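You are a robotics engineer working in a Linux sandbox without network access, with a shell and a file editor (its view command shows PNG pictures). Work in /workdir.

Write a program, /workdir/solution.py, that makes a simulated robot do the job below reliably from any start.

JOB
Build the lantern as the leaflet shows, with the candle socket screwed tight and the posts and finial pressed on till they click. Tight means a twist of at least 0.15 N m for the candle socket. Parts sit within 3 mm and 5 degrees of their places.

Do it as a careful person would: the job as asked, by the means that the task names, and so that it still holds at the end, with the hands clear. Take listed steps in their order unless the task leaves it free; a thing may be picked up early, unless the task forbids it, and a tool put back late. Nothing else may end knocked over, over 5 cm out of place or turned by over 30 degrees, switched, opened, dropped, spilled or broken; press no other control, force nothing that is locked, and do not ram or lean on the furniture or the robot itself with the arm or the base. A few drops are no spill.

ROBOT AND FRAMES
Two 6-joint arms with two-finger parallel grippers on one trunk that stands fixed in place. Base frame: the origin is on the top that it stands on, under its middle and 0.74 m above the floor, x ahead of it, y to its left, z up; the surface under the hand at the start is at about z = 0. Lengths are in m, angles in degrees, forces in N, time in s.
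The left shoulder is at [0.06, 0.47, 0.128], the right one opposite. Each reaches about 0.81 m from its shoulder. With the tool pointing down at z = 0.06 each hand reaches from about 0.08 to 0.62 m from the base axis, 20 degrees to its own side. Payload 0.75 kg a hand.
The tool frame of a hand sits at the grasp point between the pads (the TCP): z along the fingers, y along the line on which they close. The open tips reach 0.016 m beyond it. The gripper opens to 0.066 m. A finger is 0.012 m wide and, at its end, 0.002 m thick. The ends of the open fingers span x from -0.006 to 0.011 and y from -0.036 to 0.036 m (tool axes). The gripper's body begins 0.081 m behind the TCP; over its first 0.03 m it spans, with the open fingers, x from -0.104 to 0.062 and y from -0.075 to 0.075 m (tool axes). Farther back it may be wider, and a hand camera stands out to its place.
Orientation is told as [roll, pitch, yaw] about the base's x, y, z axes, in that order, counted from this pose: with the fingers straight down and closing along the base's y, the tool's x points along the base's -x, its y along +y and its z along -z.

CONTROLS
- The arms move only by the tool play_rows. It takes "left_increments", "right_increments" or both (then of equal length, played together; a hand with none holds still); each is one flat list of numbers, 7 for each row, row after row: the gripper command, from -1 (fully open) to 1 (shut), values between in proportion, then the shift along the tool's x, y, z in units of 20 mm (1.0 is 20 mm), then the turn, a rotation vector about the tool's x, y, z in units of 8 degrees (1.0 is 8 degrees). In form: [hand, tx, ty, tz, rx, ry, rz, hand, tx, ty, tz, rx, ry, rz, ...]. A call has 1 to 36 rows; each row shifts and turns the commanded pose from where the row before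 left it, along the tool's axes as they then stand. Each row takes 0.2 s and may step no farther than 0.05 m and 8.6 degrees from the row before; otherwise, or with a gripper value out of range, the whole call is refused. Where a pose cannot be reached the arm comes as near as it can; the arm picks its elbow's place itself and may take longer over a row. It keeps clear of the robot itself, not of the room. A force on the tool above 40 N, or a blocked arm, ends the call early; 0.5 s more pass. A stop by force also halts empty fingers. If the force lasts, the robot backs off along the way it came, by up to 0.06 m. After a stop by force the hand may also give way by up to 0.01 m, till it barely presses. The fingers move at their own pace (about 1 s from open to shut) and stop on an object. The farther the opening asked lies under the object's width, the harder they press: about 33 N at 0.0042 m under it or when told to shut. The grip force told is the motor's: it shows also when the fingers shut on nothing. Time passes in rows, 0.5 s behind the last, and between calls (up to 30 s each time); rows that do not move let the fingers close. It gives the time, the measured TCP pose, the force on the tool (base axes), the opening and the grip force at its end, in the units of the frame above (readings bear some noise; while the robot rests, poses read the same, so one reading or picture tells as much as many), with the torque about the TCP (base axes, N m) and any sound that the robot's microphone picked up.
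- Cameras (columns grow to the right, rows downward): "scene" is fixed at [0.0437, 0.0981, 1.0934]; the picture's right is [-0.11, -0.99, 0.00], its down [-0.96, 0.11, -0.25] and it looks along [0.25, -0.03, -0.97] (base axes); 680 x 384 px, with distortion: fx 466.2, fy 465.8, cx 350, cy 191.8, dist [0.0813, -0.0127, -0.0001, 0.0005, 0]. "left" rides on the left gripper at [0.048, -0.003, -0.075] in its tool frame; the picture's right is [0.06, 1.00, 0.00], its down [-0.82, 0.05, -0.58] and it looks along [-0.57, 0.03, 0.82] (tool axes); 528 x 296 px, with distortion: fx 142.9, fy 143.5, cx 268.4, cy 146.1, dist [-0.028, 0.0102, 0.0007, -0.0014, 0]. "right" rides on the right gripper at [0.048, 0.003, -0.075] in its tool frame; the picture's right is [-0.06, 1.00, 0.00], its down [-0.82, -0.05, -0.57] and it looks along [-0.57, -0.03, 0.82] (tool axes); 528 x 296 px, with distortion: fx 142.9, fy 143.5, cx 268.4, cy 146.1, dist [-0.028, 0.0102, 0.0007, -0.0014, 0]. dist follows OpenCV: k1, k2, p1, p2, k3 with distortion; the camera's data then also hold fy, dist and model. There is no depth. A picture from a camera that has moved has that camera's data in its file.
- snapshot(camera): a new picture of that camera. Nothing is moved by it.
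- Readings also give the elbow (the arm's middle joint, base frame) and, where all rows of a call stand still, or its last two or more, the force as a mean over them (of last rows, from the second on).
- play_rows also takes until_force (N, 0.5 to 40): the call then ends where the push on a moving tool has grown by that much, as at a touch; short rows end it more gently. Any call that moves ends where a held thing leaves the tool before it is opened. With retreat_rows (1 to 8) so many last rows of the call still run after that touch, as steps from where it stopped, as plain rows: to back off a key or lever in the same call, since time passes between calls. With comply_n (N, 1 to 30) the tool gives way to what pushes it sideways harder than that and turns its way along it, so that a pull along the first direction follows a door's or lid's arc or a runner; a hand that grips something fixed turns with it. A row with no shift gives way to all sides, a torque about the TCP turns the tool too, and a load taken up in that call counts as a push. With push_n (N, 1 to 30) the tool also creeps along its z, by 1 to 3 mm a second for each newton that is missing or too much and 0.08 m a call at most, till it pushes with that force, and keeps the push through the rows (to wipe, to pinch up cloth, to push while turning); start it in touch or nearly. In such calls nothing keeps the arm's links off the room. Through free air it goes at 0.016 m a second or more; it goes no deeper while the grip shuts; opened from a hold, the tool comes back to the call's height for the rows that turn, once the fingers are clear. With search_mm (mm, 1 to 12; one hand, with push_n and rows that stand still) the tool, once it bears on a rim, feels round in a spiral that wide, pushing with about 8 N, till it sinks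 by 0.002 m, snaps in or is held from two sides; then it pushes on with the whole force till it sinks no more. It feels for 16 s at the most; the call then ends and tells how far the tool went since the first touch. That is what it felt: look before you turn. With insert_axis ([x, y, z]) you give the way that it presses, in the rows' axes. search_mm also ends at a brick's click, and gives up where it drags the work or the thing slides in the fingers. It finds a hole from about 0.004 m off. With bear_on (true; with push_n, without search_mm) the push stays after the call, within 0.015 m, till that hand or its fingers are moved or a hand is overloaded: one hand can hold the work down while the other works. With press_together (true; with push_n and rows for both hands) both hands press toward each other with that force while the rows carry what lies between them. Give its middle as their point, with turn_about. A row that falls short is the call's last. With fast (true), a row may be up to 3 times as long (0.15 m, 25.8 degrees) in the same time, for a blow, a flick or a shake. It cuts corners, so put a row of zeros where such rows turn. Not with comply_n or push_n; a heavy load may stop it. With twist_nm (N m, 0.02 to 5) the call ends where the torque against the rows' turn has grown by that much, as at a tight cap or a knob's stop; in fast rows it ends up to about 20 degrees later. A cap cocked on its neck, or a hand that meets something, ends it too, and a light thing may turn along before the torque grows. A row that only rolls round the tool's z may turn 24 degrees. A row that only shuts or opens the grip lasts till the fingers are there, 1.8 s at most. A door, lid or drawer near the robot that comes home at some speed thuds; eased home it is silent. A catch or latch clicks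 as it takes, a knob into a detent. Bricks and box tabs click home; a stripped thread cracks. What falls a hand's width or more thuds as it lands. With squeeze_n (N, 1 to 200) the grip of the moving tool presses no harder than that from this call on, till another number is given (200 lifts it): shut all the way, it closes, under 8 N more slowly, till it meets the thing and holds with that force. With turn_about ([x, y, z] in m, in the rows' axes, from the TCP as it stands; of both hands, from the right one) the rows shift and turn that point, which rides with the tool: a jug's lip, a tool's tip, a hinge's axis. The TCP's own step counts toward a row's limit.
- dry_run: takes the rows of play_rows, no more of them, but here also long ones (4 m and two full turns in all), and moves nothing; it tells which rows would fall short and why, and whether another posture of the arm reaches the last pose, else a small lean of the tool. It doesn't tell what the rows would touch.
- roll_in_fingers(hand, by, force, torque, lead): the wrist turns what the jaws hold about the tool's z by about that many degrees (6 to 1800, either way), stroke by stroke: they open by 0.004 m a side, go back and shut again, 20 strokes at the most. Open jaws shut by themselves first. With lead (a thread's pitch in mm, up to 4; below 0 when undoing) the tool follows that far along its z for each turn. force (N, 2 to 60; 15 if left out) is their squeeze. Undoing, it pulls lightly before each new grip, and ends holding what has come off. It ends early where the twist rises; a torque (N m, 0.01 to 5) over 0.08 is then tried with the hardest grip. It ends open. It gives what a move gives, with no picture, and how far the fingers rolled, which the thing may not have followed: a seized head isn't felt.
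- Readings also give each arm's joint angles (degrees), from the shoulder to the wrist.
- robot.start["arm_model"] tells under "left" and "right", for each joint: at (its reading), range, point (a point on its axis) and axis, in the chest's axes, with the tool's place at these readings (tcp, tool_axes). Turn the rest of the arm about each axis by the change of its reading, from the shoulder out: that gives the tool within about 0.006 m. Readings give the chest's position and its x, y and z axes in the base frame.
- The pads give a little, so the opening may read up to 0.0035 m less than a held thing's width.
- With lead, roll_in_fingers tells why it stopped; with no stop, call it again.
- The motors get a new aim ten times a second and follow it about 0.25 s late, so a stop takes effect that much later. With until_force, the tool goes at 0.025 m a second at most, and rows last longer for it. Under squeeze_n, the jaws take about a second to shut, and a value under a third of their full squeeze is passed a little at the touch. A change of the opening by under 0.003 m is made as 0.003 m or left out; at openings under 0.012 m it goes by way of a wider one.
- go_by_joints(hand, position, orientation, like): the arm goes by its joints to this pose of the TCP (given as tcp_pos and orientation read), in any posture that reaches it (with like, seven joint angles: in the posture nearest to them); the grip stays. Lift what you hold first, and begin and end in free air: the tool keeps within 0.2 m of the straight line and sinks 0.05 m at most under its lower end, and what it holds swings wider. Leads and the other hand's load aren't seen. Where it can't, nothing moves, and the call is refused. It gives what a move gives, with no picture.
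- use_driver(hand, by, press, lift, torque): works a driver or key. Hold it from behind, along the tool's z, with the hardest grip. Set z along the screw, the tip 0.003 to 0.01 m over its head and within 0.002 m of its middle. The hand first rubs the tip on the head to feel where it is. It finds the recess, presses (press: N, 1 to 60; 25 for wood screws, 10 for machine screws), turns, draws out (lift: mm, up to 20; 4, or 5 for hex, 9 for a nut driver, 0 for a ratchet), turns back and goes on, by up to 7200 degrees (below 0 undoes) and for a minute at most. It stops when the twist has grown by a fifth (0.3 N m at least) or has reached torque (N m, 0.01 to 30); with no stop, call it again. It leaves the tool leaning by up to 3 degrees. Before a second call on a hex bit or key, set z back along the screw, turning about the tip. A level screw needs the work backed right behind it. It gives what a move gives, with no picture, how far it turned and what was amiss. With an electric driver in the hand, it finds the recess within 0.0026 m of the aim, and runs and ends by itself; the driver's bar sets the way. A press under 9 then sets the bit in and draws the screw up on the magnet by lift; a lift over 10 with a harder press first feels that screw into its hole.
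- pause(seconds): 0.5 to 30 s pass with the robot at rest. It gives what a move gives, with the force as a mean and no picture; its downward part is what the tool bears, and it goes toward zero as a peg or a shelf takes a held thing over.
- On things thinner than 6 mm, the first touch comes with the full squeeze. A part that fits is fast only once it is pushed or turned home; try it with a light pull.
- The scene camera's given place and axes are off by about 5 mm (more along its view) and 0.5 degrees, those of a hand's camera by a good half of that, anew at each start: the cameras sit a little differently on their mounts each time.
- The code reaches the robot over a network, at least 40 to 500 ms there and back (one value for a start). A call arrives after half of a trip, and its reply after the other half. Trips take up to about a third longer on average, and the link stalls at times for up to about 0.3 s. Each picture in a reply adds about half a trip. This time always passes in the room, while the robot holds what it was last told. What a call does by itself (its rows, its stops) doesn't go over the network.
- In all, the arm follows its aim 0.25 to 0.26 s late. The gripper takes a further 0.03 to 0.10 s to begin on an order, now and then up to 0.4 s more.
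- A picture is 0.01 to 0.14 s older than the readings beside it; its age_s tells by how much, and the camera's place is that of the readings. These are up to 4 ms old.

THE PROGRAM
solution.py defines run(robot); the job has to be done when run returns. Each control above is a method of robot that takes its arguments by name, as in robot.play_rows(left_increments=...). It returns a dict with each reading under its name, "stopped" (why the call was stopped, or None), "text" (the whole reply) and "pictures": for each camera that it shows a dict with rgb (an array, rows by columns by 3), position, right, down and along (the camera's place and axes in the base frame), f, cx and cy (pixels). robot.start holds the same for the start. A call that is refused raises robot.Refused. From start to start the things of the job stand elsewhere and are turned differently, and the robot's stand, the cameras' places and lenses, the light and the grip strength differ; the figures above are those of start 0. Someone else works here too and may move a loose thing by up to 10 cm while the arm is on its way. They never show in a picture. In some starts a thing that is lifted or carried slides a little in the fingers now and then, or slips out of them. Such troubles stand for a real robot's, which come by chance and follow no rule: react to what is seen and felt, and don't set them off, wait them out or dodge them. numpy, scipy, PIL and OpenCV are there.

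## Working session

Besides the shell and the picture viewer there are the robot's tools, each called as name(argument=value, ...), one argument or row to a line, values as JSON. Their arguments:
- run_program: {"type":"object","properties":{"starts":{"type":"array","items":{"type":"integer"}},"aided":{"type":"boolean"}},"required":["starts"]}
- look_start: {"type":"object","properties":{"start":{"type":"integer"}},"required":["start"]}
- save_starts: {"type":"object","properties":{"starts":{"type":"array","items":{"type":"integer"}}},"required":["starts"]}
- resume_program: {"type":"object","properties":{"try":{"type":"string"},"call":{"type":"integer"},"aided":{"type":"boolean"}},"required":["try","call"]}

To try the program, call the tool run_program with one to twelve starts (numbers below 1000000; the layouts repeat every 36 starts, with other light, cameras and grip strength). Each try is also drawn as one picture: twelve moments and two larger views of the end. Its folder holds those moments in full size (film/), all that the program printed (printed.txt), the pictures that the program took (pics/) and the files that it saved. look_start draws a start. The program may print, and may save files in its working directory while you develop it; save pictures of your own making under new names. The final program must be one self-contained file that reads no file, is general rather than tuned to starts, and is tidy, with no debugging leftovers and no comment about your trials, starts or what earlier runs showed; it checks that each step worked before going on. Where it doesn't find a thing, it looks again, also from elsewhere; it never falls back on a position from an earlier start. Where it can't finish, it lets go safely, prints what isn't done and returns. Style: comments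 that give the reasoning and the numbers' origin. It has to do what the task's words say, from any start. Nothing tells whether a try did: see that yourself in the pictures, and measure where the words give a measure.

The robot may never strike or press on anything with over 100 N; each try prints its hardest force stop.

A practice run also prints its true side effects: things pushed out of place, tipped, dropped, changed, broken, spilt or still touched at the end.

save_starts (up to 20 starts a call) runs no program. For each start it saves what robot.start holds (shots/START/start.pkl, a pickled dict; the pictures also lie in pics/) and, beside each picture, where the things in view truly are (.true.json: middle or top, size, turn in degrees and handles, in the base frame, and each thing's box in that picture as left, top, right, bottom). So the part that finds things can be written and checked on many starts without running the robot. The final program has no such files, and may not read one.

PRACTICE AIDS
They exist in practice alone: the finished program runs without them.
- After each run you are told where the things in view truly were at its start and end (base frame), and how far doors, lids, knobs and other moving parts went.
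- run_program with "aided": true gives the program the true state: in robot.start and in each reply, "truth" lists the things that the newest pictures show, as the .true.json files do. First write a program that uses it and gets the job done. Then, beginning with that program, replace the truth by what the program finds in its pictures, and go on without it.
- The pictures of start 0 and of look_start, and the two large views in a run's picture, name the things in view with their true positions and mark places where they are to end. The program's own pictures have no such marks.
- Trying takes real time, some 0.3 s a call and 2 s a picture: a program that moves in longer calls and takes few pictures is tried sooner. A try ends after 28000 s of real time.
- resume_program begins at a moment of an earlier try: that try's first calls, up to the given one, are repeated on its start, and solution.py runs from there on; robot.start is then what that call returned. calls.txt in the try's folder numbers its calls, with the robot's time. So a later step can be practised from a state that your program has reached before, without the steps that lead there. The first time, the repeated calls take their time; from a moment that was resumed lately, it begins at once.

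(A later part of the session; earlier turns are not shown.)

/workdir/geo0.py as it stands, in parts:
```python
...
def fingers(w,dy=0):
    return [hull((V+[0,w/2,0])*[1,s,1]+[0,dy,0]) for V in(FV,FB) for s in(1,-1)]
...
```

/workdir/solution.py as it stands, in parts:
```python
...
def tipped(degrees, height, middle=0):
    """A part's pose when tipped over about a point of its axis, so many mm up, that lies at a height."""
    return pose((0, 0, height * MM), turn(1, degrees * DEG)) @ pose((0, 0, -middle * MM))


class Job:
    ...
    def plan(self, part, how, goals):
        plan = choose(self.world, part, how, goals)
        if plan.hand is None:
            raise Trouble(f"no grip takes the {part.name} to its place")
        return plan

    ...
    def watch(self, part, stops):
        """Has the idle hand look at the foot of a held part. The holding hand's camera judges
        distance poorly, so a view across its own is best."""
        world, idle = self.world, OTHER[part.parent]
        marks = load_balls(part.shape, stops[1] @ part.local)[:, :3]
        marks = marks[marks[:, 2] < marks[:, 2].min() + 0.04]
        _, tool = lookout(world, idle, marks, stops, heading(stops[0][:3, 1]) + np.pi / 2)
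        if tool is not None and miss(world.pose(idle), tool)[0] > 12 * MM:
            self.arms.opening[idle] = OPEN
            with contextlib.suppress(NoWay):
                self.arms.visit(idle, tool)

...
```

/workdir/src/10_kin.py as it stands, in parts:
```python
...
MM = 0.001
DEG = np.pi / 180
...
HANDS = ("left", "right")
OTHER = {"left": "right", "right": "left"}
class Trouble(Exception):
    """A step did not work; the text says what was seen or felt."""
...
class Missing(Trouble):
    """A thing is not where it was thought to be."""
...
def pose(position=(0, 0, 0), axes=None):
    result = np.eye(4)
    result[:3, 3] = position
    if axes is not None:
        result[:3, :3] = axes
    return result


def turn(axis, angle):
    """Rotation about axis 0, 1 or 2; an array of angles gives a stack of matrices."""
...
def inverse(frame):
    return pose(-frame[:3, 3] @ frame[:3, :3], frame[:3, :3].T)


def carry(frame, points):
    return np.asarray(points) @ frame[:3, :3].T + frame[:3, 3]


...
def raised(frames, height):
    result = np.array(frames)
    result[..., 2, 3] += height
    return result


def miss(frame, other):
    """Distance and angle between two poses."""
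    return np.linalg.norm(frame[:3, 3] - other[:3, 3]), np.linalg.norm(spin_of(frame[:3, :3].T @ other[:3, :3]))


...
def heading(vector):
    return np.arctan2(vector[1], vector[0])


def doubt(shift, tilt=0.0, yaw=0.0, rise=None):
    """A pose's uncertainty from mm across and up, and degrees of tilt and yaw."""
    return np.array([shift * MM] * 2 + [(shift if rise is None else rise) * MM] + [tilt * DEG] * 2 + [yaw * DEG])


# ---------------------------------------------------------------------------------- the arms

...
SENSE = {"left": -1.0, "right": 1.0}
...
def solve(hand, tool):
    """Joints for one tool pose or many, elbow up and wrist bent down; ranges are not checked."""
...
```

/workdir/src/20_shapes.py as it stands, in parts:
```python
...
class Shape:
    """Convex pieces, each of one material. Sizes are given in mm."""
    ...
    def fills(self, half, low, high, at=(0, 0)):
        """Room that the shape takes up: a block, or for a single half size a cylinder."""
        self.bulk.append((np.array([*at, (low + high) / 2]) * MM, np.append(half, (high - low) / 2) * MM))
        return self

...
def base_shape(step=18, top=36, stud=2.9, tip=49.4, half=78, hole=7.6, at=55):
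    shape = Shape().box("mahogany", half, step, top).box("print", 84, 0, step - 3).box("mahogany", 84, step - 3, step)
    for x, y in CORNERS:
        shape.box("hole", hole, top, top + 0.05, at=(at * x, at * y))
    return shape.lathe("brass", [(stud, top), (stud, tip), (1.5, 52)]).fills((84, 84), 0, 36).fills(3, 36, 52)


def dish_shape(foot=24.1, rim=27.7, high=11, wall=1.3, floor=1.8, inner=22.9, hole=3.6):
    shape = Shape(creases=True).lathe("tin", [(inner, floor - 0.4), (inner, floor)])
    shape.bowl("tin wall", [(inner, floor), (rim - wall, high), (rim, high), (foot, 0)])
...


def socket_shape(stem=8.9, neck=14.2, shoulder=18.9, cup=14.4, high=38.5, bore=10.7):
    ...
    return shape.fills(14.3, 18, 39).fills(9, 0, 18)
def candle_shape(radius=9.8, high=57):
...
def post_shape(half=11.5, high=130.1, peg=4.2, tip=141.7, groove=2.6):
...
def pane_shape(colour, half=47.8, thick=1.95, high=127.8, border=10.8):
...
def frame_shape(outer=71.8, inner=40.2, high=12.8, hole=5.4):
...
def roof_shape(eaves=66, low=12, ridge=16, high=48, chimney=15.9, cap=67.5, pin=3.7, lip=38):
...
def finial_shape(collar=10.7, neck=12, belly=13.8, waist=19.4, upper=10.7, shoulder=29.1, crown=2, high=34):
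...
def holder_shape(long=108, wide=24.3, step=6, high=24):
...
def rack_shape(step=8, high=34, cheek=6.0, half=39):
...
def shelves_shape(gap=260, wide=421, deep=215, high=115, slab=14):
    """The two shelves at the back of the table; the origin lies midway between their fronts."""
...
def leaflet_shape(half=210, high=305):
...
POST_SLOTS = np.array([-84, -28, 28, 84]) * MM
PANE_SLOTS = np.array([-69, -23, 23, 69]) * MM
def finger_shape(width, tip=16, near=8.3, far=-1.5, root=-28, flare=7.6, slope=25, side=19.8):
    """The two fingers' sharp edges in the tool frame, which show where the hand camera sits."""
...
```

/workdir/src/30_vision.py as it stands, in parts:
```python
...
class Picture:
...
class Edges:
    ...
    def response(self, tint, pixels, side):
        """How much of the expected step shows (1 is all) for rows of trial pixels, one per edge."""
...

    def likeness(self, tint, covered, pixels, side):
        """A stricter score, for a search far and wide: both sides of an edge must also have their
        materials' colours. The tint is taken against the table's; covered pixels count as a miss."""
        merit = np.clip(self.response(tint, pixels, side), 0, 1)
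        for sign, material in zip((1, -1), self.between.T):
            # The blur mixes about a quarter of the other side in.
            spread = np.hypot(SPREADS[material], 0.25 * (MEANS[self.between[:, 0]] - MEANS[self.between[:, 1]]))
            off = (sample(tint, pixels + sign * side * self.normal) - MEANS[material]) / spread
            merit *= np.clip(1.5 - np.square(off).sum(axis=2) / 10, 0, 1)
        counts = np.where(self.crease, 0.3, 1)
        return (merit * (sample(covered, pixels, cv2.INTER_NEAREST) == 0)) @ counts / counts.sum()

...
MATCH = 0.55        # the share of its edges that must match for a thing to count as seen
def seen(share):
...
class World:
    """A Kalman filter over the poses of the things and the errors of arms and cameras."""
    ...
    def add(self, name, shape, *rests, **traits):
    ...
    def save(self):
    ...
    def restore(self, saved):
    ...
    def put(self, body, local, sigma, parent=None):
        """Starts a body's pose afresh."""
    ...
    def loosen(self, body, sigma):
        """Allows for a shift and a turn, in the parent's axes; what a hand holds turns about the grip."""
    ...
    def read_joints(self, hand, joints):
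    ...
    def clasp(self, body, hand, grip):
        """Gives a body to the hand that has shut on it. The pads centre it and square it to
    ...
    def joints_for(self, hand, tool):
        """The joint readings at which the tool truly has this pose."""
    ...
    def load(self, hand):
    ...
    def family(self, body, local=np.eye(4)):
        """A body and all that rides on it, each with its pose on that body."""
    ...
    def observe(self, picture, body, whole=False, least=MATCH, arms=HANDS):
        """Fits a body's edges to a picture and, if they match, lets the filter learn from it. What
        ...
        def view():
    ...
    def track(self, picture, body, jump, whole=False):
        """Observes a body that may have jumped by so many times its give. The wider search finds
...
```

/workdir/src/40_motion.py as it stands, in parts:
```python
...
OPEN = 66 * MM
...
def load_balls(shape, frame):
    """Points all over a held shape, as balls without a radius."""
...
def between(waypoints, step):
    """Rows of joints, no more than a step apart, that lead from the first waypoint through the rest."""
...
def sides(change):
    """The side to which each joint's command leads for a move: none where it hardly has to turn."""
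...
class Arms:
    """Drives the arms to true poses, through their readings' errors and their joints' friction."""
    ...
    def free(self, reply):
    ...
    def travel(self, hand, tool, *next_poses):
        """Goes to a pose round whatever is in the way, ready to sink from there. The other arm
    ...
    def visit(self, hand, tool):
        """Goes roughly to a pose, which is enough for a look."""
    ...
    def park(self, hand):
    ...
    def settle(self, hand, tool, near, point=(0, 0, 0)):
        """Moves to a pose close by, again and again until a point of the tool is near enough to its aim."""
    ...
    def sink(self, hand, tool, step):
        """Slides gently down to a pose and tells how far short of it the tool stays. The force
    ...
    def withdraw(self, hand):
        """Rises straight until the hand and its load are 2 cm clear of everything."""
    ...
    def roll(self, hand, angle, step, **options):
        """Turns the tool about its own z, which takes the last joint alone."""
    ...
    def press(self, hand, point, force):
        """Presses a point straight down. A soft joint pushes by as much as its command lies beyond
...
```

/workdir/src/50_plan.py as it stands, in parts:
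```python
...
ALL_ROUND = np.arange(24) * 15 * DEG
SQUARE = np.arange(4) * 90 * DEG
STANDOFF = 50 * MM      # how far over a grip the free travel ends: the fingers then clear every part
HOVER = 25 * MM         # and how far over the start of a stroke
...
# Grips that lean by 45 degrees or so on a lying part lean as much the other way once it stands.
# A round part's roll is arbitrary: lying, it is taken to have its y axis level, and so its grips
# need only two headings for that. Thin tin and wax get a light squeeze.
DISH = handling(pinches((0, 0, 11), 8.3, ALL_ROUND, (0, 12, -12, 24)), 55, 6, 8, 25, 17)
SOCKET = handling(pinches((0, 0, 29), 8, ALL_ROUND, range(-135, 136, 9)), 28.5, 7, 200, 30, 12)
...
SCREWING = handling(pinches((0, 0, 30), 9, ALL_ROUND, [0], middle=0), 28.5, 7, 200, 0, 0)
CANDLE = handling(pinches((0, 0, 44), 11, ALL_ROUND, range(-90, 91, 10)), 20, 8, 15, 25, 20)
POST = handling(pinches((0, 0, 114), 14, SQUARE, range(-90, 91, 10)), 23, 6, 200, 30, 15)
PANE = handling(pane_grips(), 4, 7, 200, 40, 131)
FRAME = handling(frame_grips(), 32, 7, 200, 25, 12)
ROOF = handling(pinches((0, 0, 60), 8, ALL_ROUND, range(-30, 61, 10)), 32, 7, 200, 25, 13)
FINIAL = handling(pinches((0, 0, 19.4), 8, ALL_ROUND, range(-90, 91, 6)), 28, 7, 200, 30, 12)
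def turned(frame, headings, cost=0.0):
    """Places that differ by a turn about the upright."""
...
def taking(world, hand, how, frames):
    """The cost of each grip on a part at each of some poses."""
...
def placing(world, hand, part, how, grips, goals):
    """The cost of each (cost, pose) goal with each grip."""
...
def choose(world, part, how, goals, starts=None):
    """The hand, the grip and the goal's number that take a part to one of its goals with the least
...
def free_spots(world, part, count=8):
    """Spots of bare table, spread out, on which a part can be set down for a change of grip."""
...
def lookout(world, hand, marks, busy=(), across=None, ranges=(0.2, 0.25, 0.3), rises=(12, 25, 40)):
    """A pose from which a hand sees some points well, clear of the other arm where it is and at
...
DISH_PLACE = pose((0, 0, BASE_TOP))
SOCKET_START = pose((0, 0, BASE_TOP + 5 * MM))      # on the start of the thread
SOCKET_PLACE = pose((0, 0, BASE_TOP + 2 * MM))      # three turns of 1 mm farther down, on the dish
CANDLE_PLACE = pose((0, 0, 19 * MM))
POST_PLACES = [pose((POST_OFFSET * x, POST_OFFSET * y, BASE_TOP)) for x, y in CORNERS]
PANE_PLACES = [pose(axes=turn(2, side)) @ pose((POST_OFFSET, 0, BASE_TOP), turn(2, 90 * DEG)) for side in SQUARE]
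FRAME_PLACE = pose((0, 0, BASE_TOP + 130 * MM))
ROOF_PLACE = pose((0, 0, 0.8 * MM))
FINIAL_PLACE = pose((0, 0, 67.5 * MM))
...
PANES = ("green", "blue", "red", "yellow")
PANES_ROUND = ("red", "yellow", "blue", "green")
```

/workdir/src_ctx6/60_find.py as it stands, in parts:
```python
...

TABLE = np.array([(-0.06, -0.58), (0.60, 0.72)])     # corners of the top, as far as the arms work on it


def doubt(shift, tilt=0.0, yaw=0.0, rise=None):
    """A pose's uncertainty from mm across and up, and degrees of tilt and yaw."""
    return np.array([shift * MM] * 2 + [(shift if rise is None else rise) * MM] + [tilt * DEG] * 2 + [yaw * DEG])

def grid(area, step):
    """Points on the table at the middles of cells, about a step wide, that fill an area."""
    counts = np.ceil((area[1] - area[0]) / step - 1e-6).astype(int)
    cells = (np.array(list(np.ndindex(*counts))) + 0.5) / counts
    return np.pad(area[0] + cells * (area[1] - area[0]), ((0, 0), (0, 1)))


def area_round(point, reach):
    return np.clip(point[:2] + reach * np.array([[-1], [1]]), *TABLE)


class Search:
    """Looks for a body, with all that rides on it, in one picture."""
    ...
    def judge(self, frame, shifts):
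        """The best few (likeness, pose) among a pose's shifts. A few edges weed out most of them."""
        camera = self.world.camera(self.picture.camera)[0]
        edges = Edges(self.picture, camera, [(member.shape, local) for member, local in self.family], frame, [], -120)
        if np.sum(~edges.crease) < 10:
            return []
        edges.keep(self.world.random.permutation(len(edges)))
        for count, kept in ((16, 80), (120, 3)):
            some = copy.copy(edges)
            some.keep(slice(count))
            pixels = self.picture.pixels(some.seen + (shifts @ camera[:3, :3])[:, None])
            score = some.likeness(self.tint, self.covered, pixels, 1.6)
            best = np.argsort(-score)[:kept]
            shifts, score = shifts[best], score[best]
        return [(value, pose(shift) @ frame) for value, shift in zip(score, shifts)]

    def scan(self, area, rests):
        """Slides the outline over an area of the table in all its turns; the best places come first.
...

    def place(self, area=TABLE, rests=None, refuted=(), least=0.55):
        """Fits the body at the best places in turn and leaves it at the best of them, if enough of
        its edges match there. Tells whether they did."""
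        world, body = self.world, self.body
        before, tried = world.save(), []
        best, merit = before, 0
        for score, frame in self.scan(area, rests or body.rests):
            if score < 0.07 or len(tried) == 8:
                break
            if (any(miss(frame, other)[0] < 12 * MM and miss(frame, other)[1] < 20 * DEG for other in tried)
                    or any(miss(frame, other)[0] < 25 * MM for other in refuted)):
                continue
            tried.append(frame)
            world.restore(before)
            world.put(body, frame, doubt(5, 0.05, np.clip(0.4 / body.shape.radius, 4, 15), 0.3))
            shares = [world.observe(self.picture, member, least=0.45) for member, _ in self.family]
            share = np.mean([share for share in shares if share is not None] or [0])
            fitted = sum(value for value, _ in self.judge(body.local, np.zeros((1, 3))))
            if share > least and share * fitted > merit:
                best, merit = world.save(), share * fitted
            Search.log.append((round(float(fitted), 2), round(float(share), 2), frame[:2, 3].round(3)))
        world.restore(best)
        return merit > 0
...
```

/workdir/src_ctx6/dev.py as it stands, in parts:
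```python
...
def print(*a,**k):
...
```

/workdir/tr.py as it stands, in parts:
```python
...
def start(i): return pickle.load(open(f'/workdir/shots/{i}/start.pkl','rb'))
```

```bash
cd /workdir && python3 - <<'E'
def sub(f,a,b,n=1):
    s=open(f).read();assert s.count(a)==n,(f,a,s.count(a));open(f,'w').write(s.replace(a,b))
f='src/60_find.py'
s=open(f).read()
a=s.index('def doubt(');b=s.index('def area_round(')
grid=s[s.index('def grid('):b]
s=s[:a]+s[b:]
s=s.replace('''            score = some.likeness(self.tint, self.covered, pixels, 1.6)
''','''            score = some.likeness(self.tint, self.covered, pixels, 1.6, strict=self.body.rough < FURNITURE)
''')
s=s.replace('''TABLE = np.array([(-0.06, -0.58), (0.60, 0.72)])     # corners of the top, as far as the arms work on it
''','''TABLE = np.array([(-0.06, -0.58), (0.60, 0.72)])    # corners of the top, as far as the arms work on it
BACK = np.array([(0.36, -0.12), (0.60, 0.30)])      # the part of it, along the wall, where the leaflet can lean
FURNITURE = 4       # mm by which the shapes of the leaflet and the shelves may be wrong
MOVED = 0.12        # how far from its place a thing is looked for first: it may be moved by 10 cm
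''')
a=s.index('    def place(')
s=s[:a]+'''    def place(self, area, rests, refuted=(), least=MATCH):
        """Fits the body at the best places in turn and leaves it at the best of them, if enough of
        its edges match there. Tells whether they did."""
        world, body = self.world, self.body
        before, tried = world.save(), []
        best, merit = before, 0
        for score, frame in self.scan(area, rests):
            if score < 0.07 or len(tried) == 8:
                break
            if (any(miss(frame, other)[0] < 12 * MM and miss(frame, other)[1] < 20 * DEG for other in tried)
                    or any(miss(frame, other)[0] < 25 * MM for other in refuted)):
                continue
            tried.append(frame)
            world.restore(before)
            world.put(body, frame, doubt(5, 0.05, np.clip(0.4 / body.shape.radius, 4, 15), 0.3))
            share = world.observe(self.picture, body, whole=True, least=least) or 0
            fitted = sum(value for value, _ in self.judge(body.local, np.zeros((1, 3))))
            if share >= least and share * fitted > merit:
                best, merit = world.save(), share * fitted
        world.restore(best)
        return merit > 0


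class Eyes:
    """Takes the pictures, and moves idle hands to where they see what is wanted."""

    def __init__(self, robot, world, arms, things):
        self.robot, self.world, self.arms = robot, world, arms
        self.things = things        # what stands on the table at first, large things before small
        self.confirmed = set()      # what a hand has seen from close by
        self.fingers = world.add("fingers", None)

    def snapshot(self, camera):
        picture = Picture(camera, self.robot.snapshot(camera=camera)["pictures"][camera])
        if camera in HANDS:
            self.world.read_joints(camera, solve(camera, picture.given @ inverse(self.world.seat[camera])))
        return picture

    def see_fingers(self, picture):
        world, hand = self.world, picture.camera
        self.fingers.shape = finger_shape(world.width[hand])
        world.put(self.fingers, np.eye(4), doubt(0.25, 0.15, 0.15), hand)
        world.observe(picture, self.fingers, arms=[OTHER[hand]])
        self.fingers.local = None

    def look(self, hand, *bodies, jump=4):
        """Takes a picture and learns from the bodies in it; tells how well each one matched. Any of
        them may have crept a little since it was last seen, or jumped."""
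        world, picture, shares = self.world, self.snapshot(hand), {}
        for body in dict.fromkeys(bodies):
            if body is None or not body.known or body.fast:
                continue
            if body.parent == hand and body.slender:
                shares[body] = world.observe(picture, body)
            else:
                world.loosen(body, 0.3 * body.give)
                shares[body] = world.track(picture, body, jump)
            if seen(shares[body]) and miss(world.pose(body), world.camera(hand)[0])[0] < 0.36:
                self.confirmed.add(body)
        return shares

    def standing(self, large=False):
        return [body for body in self.things if body.known and body.parent is None
                and (not large or body.shape.radius > 0.07)]

    def peer(self, marks, hands=HANDS, across=None, rises=(35, 50, 65)):
        """Takes the free hand that does it best to look at some points; tells which, if either can."""
        world = self.world
        views = [(*lookout(world, hand, marks, across=across, rises=rises), hand) for hand in hands if not world.load(hand)]
        for _, tool, hand in sorted(views, key=lambda view: view[0]):
            if tool is not None:
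                with contextlib.suppress(NoWay):
                    self.arms.park(OTHER[hand])
                    self.arms.opening[hand] = OPEN
                    self.arms.visit(hand, tool)
                    return hand
        return None

    def marks(self, body):
        return load_balls(body.shape, self.world.pose(body))[:, :3]

    def confirm(self, body):
        """Has a hand check a thing's place from close by, if need be from two sides."""
        self.confirmed.discard(body)
        across = None
        for _ in range(2):
            hand = self.peer(self.marks(body), across=across)
            if hand:
                self.look(hand, *self.standing(large=True), body.root, body, *self.standing())
                across = heading(self.world.pose(hand)[:3, 1]) + np.pi / 2
            if body in self.confirmed:
                return True
        return False

    def rests_near(self, body):
        """A large thing with its load looks different from each side; it is taken to have been
        turned by less than 45 degrees. A small one may lie anyhow."""
        if body.parent is None and body.shape.radius > 0.07:
            return [(pose(axes=turn(2, -45 * DEG) @ body.local[:3, :3]), 90 * DEG)]
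        return body.rests

    def views(self, near):
        """Cameras with the areas to search in their pictures: from above first, then with the hands
        all over the table, beginning near a point."""
        for area in (area_round(near, MOVED), TABLE, TABLE):
            for hand in HANDS:
                self.arms.park(hand)
            yield "scene", area
        for spot in sorted(grid(TABLE, 0.19), key=lambda spot: np.linalg.norm(spot[:2] - near[:2])):
            hand = self.peer(grid(area_round(spot, 0.06), 0.06), rises=(50, 65, 80))
            if hand:
                self.look(hand, *self.standing(large=True))
                yield hand, area_round(spot, 0.13)

    def lose(self, body, area):
        """Forgets where a thing is. Until it is found, the arms keep above all of an area."""
        height = max(carry(local, member.shape.corners)[:, 2].max() for member, local in self.world.family(body))
        body.haze = Shape().fills((area[1] - area[0]) / 2 / MM, 0, height / MM, at=area.mean(axis=0) / MM)
        body.local = None

    def find(self, body):
        """Makes sure of a thing's place, or else searches for it until a hand confirms a new one."""
        world, refuted = self.world, []
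        near, rests, area = np.append(TABLE.mean(axis=0), 0), body.rests, TABLE
        if body.known:
            world.loosen(body, 3 * body.give)
            near, rests = world.pose(body)[:3, 3], self.rests_near(body)
            area = area_round(near, MOVED + body.shape.radius)
            if self.confirm(body):
                return
        self.lose(body, area)
        for camera, region in self.views(near):
            if Search(world, self.snapshot(camera), body).place(region, rests, refuted):
                if self.confirm(body):
                    return
                refuted.append(body.local)
                self.lose(body, area)
        raise Trouble(f"the {body.name} is nowhere to be seen")

    def overlook(self, leaflet, shelves, least):
        """Searches one picture from above for all that is not found yet."""
        world, picture = self.world, self.snapshot("scene")
        if not leaflet.known:
            Search(world, picture, leaflet).place(BACK, leaflet.rests, least=least - 0.25)
        if leaflet.known and not shelves.known:
            # The leaflet leans in the gap between the shelves.
            area = leaflet.local[1, 3] * np.array([0, 1]) + [(0.46, -0.06), (0.58, 0.06)]
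            Search(world, picture, shelves).place(area, shelves.rests, least=least - 0.25)
        for body in self.things:
            if not body.known:
                Search(world, picture, body).place(TABLE, body.rests[:1], least=least)

    def survey(self, base, leaflet, shelves):
        """Finds everything, and calibrates both arms on the base, whose square shows it best."""
        for hand in HANDS:
            self.see_fingers(Picture(hand, self.robot.start["pictures"][hand]))
        for body in self.things:
            if not body.known:
                self.lose(body, TABLE)
        # At first the arms hide much, and then only a clear match counts.
        self.overlook(leaflet, shelves, 0.7)
        for hand in HANDS:
            self.arms.park(hand)
        self.overlook(leaflet, shelves, MATCH)
        if not shelves.known:
            raise Trouble("the leaflet and the shelves cannot be made out")
        if not base.known:
            self.find(base)
        for hand, (across, rise) in itertools.product(HANDS, ((0, 55), (90, 40), (45, 70))):
            if self.peer(self.marks(base), [hand], across * DEG, (rise, rise + 12)):
                if not seen(self.look(hand, *self.standing(large=True))[base]):
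                    self.find(base)
        for body in self.things:
            if body not in self.confirmed:
                self.find(body)

    def check_table(self):
        """Looks from above whether one of the large things has been moved, as the arms might run into it."""
        world, picture = self.world, self.snapshot("scene")
        for body in self.standing(large=True):
            share = world.track(picture, body, 6, whole=True)
            if share is not None and share < MATCH:
                Search(world, picture, body).place(area_round(body.local[:3, 3], MOVED), self.rests_near(body), least=0.65)
'''
open(f,'w').write(s)
f='src/10_kin.py'
sub(f,'''# ---------------------------------------------------------------------------------- the arms''',grid+'''# ---------------------------------------------------------------------------------- the arms''')
f='src/30_vision.py'
sub(f,'''    def likeness(self, tint, covered, pixels, side):
        """A stricter score, for a search far and wide: both sides of an edge must also have their
        materials' colours. The tint is taken against the table's; covered pixels count as a miss."""
        merit = np.clip(self.response(tint, pixels, side), 0, 1)
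        for sign, material in zip((1, -1), self.between.T):''','''    def likeness(self, tint, covered, pixels, side, strict):
        """A score for a search far and wide. If it is strict, both sides of an edge must also have their
        materials' colours. The tint is taken against the table's; covered pixels count as a miss."""
        merit = np.clip(self.response(tint, pixels, side), 0, 1)
        for sign, material in zip((1, -1), self.between.T) if strict else ():''')
sub('src/50_plan.py','''# A round part's roll is arbitrary: lying, it is taken to have its y axis level, and so its grips
# need only two headings for that. Thin tin and wax get a light squeeze.''','''# Thin tin and wax get a light squeeze.''')
E
cat > src/70_job.py <<'E'
# ---------------------------------------------------------------------------------- the job

TRIES = 5               # for each step
SEATED = 4.5 * MM       # a part that stops shorter than this has landed on a rim: the least stroke is 12 mm
AWKWARD = 6             # a plan's cost from which a change of grip on the table is weighed
# Where lining up by eye has failed twice, the places round the aim are tried, in mm.
DODGES = ((0, 0), (0, 0), (1.5, 0), (-1.5, 0), (0, 1.5), (0, -1.5))
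TWIST = 0.2             # N m beyond the wrist's friction; the task asks for 0.15


def tipped(degrees, height, middle=0):
    """A part's pose when tipped over about a point of its axis, so many mm up, that lies at a height."""
    return pose((0, 0, height * MM), turn(1, degrees * DEG)) @ pose((0, 0, -middle * MM))


class Job:
    def __init__(self, robot):
        self.world = world = World(robot.start)
        upright, square, anyhow = (np.eye(4), 0), (np.eye(4), 90 * DEG), 360 * DEG
        self.base = world.add("base", base_shape(), square)
        self.dish = world.add("dish", dish_shape(), upright, turned=True, wobble=1.5)
        self.socket = world.add("socket", socket_shape(), (tipped(90, 14.4, 19), anyhow), upright,
                                (tipped(180, 38.5), 0), turned=True)
        self.candle = world.add("candle", candle_shape(), upright, (tipped(90, 9.8, 28), anyhow), turned=True)
        self.frame = world.add("frame", frame_shape(), square, wobble=1.5)
        self.roof = world.add("roof", roof_shape(), square, turned=True, wobble=0.7)
        self.finial = world.add("finial", finial_shape(), (tipped(82, 13, 17), anyhow), upright, turned=True, wobble=1.5)
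        self.holder = world.add("holder", holder_shape(), (np.eye(4), 180 * DEG), rough=1)
        self.rack = world.add("rack", rack_shape(), (np.eye(4), anyhow), rough=1)
        self.shelves = world.add("shelves", shelves_shape(), upright, rough=FURNITURE)
        self.leaflet = world.add("leaflet", leaflet_shape(), (tipped(30, 0), 0), rough=FURNITURE)
        self.posts = [world.add(f"post {count + 1}", post_shape(), (tipped(90, 11.6, 65), anyhow), slender=True)
                      for count in range(4)]
        self.panes = {colour: world.add(colour + " pane", pane_shape(colour), slender=True) for colour in PANES}
        # Both lean a little in their slots, and may stand off their middles.
        for post, slot in zip(self.posts, POST_SLOTS):
            world.put(post, pose((slot, 0, 24 * MM)), doubt(0.6, 0.5, 1, 0.3), self.holder)
        for pane, slot in zip(self.panes.values(), PANE_SLOTS):
            world.put(pane, pose((0, slot, 8 * MM)), doubt(1, 1, 0.5, 0.3) * (1.5, 0.6, 1, 1.3, 0.2, 1), self.rack)
        self.arms = Arms(robot, world)
        self.eyes = Eyes(robot, world, self.arms, [self.base, self.rack, self.holder, self.frame, self.roof,
                                                   self.finial, self.socket, self.dish, self.candle])
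        self.held = None        # for the part in a hand: its handling, its grip, and what it stood on and how
        self.trusted = set()    # things that seemed gone in this step, and were then found in their places
        self.sides = {}         # each pane's place

    # ------------------------------------------------------------------------------ taking

    def expect(self, body, shares):
        """Raises Missing if a thing should have shown in some views and did not."""
        shares = [share for share in shares if share is not None]
        if shares and not seen(max(shares)) and body not in self.trusted:
            raise Missing(body)

    def holds(self, hand, how):
        """The pads give by up to 3.5 mm, but less on something thin."""
        return max(how.width - 4.5 * MM, 0.35 * how.width) < self.world.width[hand] < how.width + 2 * MM

    def approach(self, part, how, hand, grip):
        """Brings the open fingers round a part."""
        world, arms, eyes = self.world, self.arms, self.eyes
        arms.opening[hand] = how.opening
        arms.travel(hand, raised(world.pose(part) @ grip, STANDOFF), world.pose(part) @ grip)
        shares = eyes.look(hand, self.base, part.root, part)
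        self.expect(part.root, [shares.get(part.root), shares.get(part)])
        arms.settle(hand, raised(world.pose(part) @ grip, STANDOFF), 1.5 * MM)
        if arms.sink(hand, world.pose(part) @ grip, 8 * MM) > 6 * MM:
            raise Missing(part, "does not let the fingers down round it")
        eyes.look(hand, part)

    def take(self, part, how, plan):
        world, arms, hand, stand = self.world, self.arms, plan.hand, part.root
        self.approach(part, how, hand, plan.grip)
        arms.grip(hand, 0, squeeze_n=how.squeeze)
        if not self.holds(hand, how):
            raise Missing(part, f"is not between the fingers, which shut to {world.width[hand] / MM:.0f} mm")
        self.held = how, plan.grip, part.parent, part.local
        world.clasp(part, hand, plan.grip)
        arms.rise(hand, how.lift)
        if stand is not part:
            world.loosen(stand, 2 * stand.give)     # it may have been dragged along a little

    # ------------------------------------------------------------------------------ placing

    def watch(self, part, stops):
        """Has the idle hand look at the foot of a held part. The holding hand's camera judges
        distance poorly, so a view across its own is best."""
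        world, idle = self.world, OTHER[part.parent]
        marks = load_balls(part.shape, stops[1] @ part.local)[:, :3]
        marks = marks[marks[:, 2] < marks[:, 2].min() + 0.04]
        _, tool = lookout(world, idle, marks, stops, heading(stops[0][:3, 1]) + np.pi / 2)
        if tool is not None and miss(world.pose(idle), tool)[0] > 12 * MM:
            self.arms.opening[idle] = OPEN
            with contextlib.suppress(NoWay):
                self.arms.visit(idle, tool)

    def cameras(self, part, hand, carrier):
        """Who looks at a part being placed. From aside, the dish mirrors too much to be measured."""
        return [hand] if carrier is None or part is self.dish else [OTHER[hand], hand]

    def inspect(self, part, hand, carrier, jump=4):
        """Looks at a part and at what it goes on; tells how well each matched in each view."""
        root = carrier.root if carrier else self.base
        views = [self.eyes.look(camera, root, carrier, part, jump=jump) for camera in self.cameras(part, hand, carrier)]
        if carrier:
            self.expect(root, [view.get(body) for view in views for body in (root, carrier)])
        return [view[part] for view in views if view[part] is not None]

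    def line_up(self, part, how, carrier, place):
        """Brings a held part to just over its place, by eye. Returns the tool's pose as a function of
        the part's height over that place."""
        world, arms, hand = self.world, self.arms, part.parent

        def tool(height):
            return raised(world.pose(carrier) @ place, height) @ inverse(part.local)

        arms.travel(hand, tool(how.stroke + HOVER), tool(0))
        if len(self.cameras(part, hand, carrier)) > 1:
            self.watch(part, [tool(0), tool(how.stroke), tool(STANDOFF)])
        world.loosen(part, part.give)
        if not seen((self.inspect(part, hand, carrier) or [1])[0]):
            self.inspect(part, hand, carrier, jump=10)      # it may have slid a long way
        arms.settle(hand, tool(how.stroke + 4 * MM), 2 * MM, part.local[:3, 3])
        if carrier:
            self.inspect(part, hand, carrier)
            arms.settle(hand, tool(how.stroke + 4 * MM), 0.9 * MM, part.local[:3, 3])
        return tool

    def astray(self, part, carrier, place):
        """How far a part is from a place: at its middle, or in height at any corner."""
        off = carry(self.world.pose(part), part.shape.corners) - carry(self.world.pose(carrier) @ place, part.shape.corners)
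        return max(np.linalg.norm(off.mean(axis=0)), np.abs(off[:, 2]).max())

    def set_down(self, part, how, carrier, place):
        """Lowers a held part into its place. The arm is soft and stops at a touch, so a part that
        lands on a rim does no harm and is lined up anew."""
        world, arms, hand = self.world, self.arms, part.parent
        for dodge in DODGES:
            tool = self.line_up(part, how, carrier, pose(np.append(dodge, 0) * MM) @ place)
            short = arms.sink(hand, tool(-2 * MM), 3 * MM if how.stroke < 0.03 else 5 * MM) - 2 * MM
            if not self.holds(hand, how):
                raise Trouble(f"the {part.name} has slipped out")
            if carrier is None and short < 2 * SEATED:
                return
            # The touch may have shifted both; only a look tells whether it is down all round.
            world.loosen(part, part.give)
            world.loosen(self.base, 1.5 * self.base.give)
            if short < SEATED:
                self.inspect(part, hand, carrier)
                short = self.astray(part, carrier, place) - 1.5 * MM
                if short < SEATED:
                    return
            arms.rise(hand, tool(how.stroke + HOVER)[2, 3] - world.pose(hand)[2, 3])
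        raise Trouble(f"the {part.name} stays {short / MM:.0f} mm from its place")

    def click(self, part):
        """Presses a held part straight down, harder and harder, until it is heard to click."""
        world, arms, hand = self.world, self.arms, part.parent
        clicked = any(arms.press(hand, world.pose(part)[:3, 3], force).get("heard") for force in (10, 15, 20, 25, 30))
        arms.press(hand, np.zeros(3), 0)
        if not clicked:
            raise Trouble(f"the {part.name} does not click")

    def let_go(self, part, carrier, place):
        world, arms, hand, how = self.world, self.arms, part.parent, self.held[0]
        world.put(part, place, doubt(1, 1, 1) if carrier else doubt(3, 0.05, 3, 0.3), carrier)
        arms.grip(hand, how.opening)
        self.held = None
        arms.rise(hand, STANDOFF)

    def put_back(self, part):
        """Returns a held part to where it came from, or at least lets go of it on something."""
        how, _, carrier, place = self.held
        try:
            self.set_down(part, how._replace(stroke=how.lift / 2), carrier, place)
        except Trouble:
            if not self.holds(part.parent, how):
                raise
            self.arms.sink(part.parent, pose(self.world.pose(part.parent)[:3, 3] * (1, 1, 0), self.world.pose(part.parent)[:3, :3]), 5 * MM)
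            carrier, place = None, self.world.pose(part)
        self.let_go(part, carrier, place)

    # ------------------------------------------------------------------------------ carrying

    def relay(self, part, how, goals, direct):
        """Sets a part down on the table, turned or stood up, if that makes its way easier than the
        direct one. Tells whether it did."""
        stations = [station for spot in free_spots(self.world, part) for rest, period in part.rests[:2]
                    for _, station in turned(pose(spot) @ rest, np.arange(0, period - 1e-6, 30 * DEG) if period else [0])]
        if not stations:
            return False
        onward = choose(self.world, part, how, goals, stations)
        ends = [(plan.cost + 3, pose(station[:3, 3], turn(2, towards) @ station[:3, :3]))
                for plan, station in zip(onward, stations) if plan.hand
                for towards in (ALL_ROUND if part.turned and station[2, 2] > 0.9 and part is not self.roof else [0])]
        plan = choose(self.world, part, how._replace(stroke=5 * MM), ends)[0] if ends else direct
        if plan.cost >= direct.cost:
            return False
        self.take(part, how, plan)
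        self.set_down(part, how._replace(stroke=5 * MM), None, ends[plan.goal][1])
        self.let_go(part, None, ends[plan.goal][1])
        self.expect(part, [self.eyes.look(plan.hand, self.base, part)[part]])
        return True

    def bring(self, part, how, carrier, places):
        """Takes a part and lowers it into the easiest of its (cost, pose) places; returns that pose."""
        world = self.world

        def goals():
            return [(cost, world.pose(carrier) @ place) for cost, place in places]

        if part.parent not in HANDS:
            self.eyes.check_table()
            plan = choose(world, part, how, goals())[0]
            if plan.cost > AWKWARD and self.relay(part, how, goals(), plan):
                plan = choose(world, part, how, goals())[0]
            if plan.hand is None:
                raise Trouble(f"no grip takes the {part.name} to its place")
            self.take(part, how, plan)
        self.eyes.check_table()
        costs = placing(world, part.parent, part, how, self.held[1][None], goals())[:, 0]
        if not np.isfinite(costs.min()):
            self.put_back(part)
            raise Trouble(f"the {part.name} can no longer be placed with that grip")
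        self.set_down(part, how, carrier, places[costs.argmin()][1])
        return places[costs.argmin()][1]

    def sits(self, part, carrier, places):
        return part.parent is carrier and min(self.astray(part, carrier, place) for _, place in places) < SEATED

    def fit(self, part, how, carrier, places):
        """Puts a part in its place, lets go, and looks whether it stays there."""
        if not self.sits(part, carrier, places):
            place = self.bring(part, how, carrier, places)
            hand = part.parent
            self.let_go(part, carrier, place)
            self.expect(part, self.inspect(part, hand, carrier))
            if not self.sits(part, carrier, places):
                raise Trouble(f"the {part.name} sits {self.astray(part, carrier, place) / MM:.0f} mm off its place")

    def press_on(self, part, how, carrier, places):
        """Fits a part that clicks. The click shows that it is home, and from then on it cannot move."""
        place = self.bring(part, how, carrier, places)
        self.click(part)
        part.fast = True
        self.let_go(part, carrier, place)
        self.world.put(part, place, np.zeros(6), carrier)
        self.world.loosen(self.base, self.base.give)

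    # ------------------------------------------------------------------------------ the steps

    def sweep(self):
        """The hand that can turn the socket farthest in one stroke, its first grip, and that angle."""
        world, strokes = self.world, []
        for hand in HANDS:
            costs = taking(world, hand, SCREWING, [world.pose(self.socket)])[0]
            rolls = SENSE[hand] * np.array([world.joints_for(hand, world.pose(self.socket) @ grip)[5] for _, grip in SCREWING.grips])
            order = np.argsort(rolls)
            for first, steps in itertools.product(range(len(order)), range(3, 16)):
                if first + steps < len(order):
                    strokes.append((costs[order[first:first + steps + 1]].max() + 24 / steps, hand, order[first], steps))
        cost, hand, first, steps = min(strokes)
        if not np.isfinite(cost):
            raise Trouble("there is no room to turn the socket")
        return hand, SCREWING.grips[first][1], steps * ALL_ROUND[1]

    def screw(self):
        """Turns the socket clockwise, stroke by stroke, until it resists a fast twist and then a slow one."""
        world, arms = self.world, self.arms
        hand, grip, stroke = self.sweep()
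        arms.park(OTHER[hand])
        self.approach(self.socket, SCREWING, hand, grip)
        first, turns = world.joints[hand][5], 0
        while turns < 6:        # twice what the thread has
            arms.grip(hand, 0, squeeze_n=SCREWING.squeeze)
            if not self.holds(hand, SCREWING):
                raise Missing(self.socket, "is not between the fingers")
            tight = (arms.roll(hand, stroke, 7 * DEG, twist_nm=TWIST)["stopped"]
                     and arms.roll(hand, 14 * DEG, 2 * DEG, twist_nm=TWIST)["stopped"])
            turns += abs(world.joints[hand][5] - first) / (360 * DEG)
            if not self.holds(hand, SCREWING):
                raise Missing(self.socket, "has left the fingers")
            arms.grip(hand, SCREWING.opening)
            if tight:
                arms.rise(hand, STANDOFF)
                return
            arms.free(arms.roll(hand, SENSE[hand] * (first - arms.aim[hand][5]), 20 * DEG))
        raise Trouble("the socket turns without getting tight")

    def fit_socket(self):
        self.fit(self.socket, SOCKET, self.base, turned(SOCKET_START, ALL_ROUND))
        self.screw()
        self.socket.fast = True
        self.world.put(self.socket, SOCKET_PLACE, np.zeros(6), self.base)
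        self.world.loosen(self.base, 2 * self.base.give)

    def fit_post(self):
        """The hole that is hardest to reach goes first, as each post takes some room from the next."""
        world, base = self.world, self.world.pose(self.base)
        holes = [hole for hole in POST_PLACES if all(miss(post.local, hole)[0] > 0.01 for post in self.posts if post.fast)]
        loose = [post for post in self.posts if not post.fast]
        loose = [post for post in loose if post.parent is not self.holder] or loose
        hardest, post = holes[0], loose[0]
        if post.parent not in HANDS:
            costs = np.array([[choose(world, post, POST, turned(base @ hole, SQUARE))[0].cost for post in loose] for hole in holes])
            row = np.minimum(costs.min(axis=1), 20).argmax()
            hardest, post = holes[row], loose[costs[row].argmin()]
        self.press_on(post, POST, self.base, sum((turned(hole, SQUARE, 0 if hole is hardest else 6) for hole in holes), []))

    def pane_cost(self, colour, place):
        goals = turned(self.world.pose(self.base) @ place, SQUARE[::2])
        return min(choose(self.world, self.panes[colour], PANE, goals)[0].cost, 30)

    def fit_panes(self, pair):
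        """The base is alike on all sides, so the red pane may go on whichever suits the arms best; a
        tie goes to the one that faces the robot. The leaflet leaves the order within a pair free."""
        if not self.sides:
            costs = {colour: [self.pane_cost(colour, place) for place in PANE_PLACES] for colour in PANES}
            front = min(range(4), key=lambda side: 10 * (self.world.pose(self.base) @ PANE_PLACES[side])[0, 3] + sum(
                costs[colour][(side + count) % 4] for count, colour in enumerate(PANES_ROUND)))
            self.sides = {colour: PANE_PLACES[(front + count) % 4] for count, colour in enumerate(PANES_ROUND)}
        if all(self.panes[colour].parent is self.rack for colour in pair):
            first, second = (self.pane_cost(colour, self.sides[colour]) for colour in pair)
            pair = pair[::-1] if first > second + 4 else pair
        for colour in sorted(pair, key=lambda colour: self.panes[colour].parent is self.rack):
            self.fit(self.panes[colour], PANE, self.base, turned(self.sides[colour], SQUARE[::2]))

    def steps(self):
        """The leaflet's steps, in its order."""
        do = functools.partial
        return [("finding the parts", do(self.eyes.survey, self.base, self.leaflet, self.shelves)),
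                ("the drip dish", do(self.fit, self.dish, DISH, self.base, turned(DISH_PLACE, ALL_ROUND))),
                ("the socket, screwed tight", self.fit_socket),
                ("the candle", do(self.fit, self.candle, CANDLE, self.socket, turned(CANDLE_PLACE, ALL_ROUND))),
                *[(f"the {nth} post", self.fit_post) for nth in ("first", "second", "third", "fourth")],
                ("the green and blue panes", do(self.fit_panes, PANES[:2])),
                ("the red and yellow panes", do(self.fit_panes, PANES[2:])),
                ("the top frame", do(self.fit, self.frame, FRAME, self.base, turned(FRAME_PLACE, SQUARE))),
                ("the roof", do(self.fit, self.roof, ROOF, self.frame, turned(ROOF_PLACE, SQUARE))),
                ("the finial", do(self.press_on, self.finial, FINIAL, self.roof, turned(FINIAL_PLACE, ALL_ROUND)))]

    # ------------------------------------------------------------------------------ trouble

    def free_hands(self):
        """Gets both hands up and clear, with their load if they still have it. Returns a part that
        one has lost, which is then taken to be back where it came from, until a look tells better."""
        world, arms, lost = self.world, self.arms, None
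        for hand in HANDS:
            part = world.load(hand)
            if part and not self.holds(hand, self.held[0]):
                world.put(part, self.held[3], doubt(1, 0.05, 1, 0.3), self.held[2])
                lost, self.held = part, None
            if not world.load(hand) and arms.opening[hand] == 0:
                arms.grip(hand, min(world.width[hand] + 14 * MM, OPEN))
            arms.withdraw(hand)
        return lost

    def recover(self, trouble, regrip):
        missing = self.free_hands() or getattr(trouble, "body", None)
        self.eyes.check_table()
        if missing:
            before = self.world.pose(missing) if missing.known else None
            self.eyes.find(missing)
            if before is not None and miss(before, self.world.pose(missing))[0] < 8 * MM:
                self.trusted.add(missing)
        elif regrip and self.held:
            self.put_back(self.world.load("left") or self.world.load("right"))

    def attempt(self, step):
        """Tries a step a few times; after every second failure a held part is gripped anew."""
        trouble, self.trusted = None, set()
        for count in range(TRIES):
            try:
                if trouble:
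                    self.recover(trouble, regrip=count % 2 == 0)
                step()
                return True
            except Trouble as latest:
                trouble = latest
                print(f"  {trouble}")
        return False

    def finish(self):
        """Leaves nothing in the hands, and the hands clear of the work."""
        with contextlib.suppress(Trouble):
            self.free_hands()
            if self.held:
                self.put_back(self.world.load("left") or self.world.load("right"))
        for hand in HANDS:
            with contextlib.suppress(Trouble):
                self.arms.park(hand)


def run(robot):
    job = Job(robot)
    steps = job.steps()
    while steps and job.attempt(steps[0][1]):
        print("Done:", steps.pop(0)[0])
    job.finish()
    print("Not done: " + "; ".join(name for name, _ in steps) if steps else "The lantern is built.")
E
python3 build.py
```

```text
2108 lines
```

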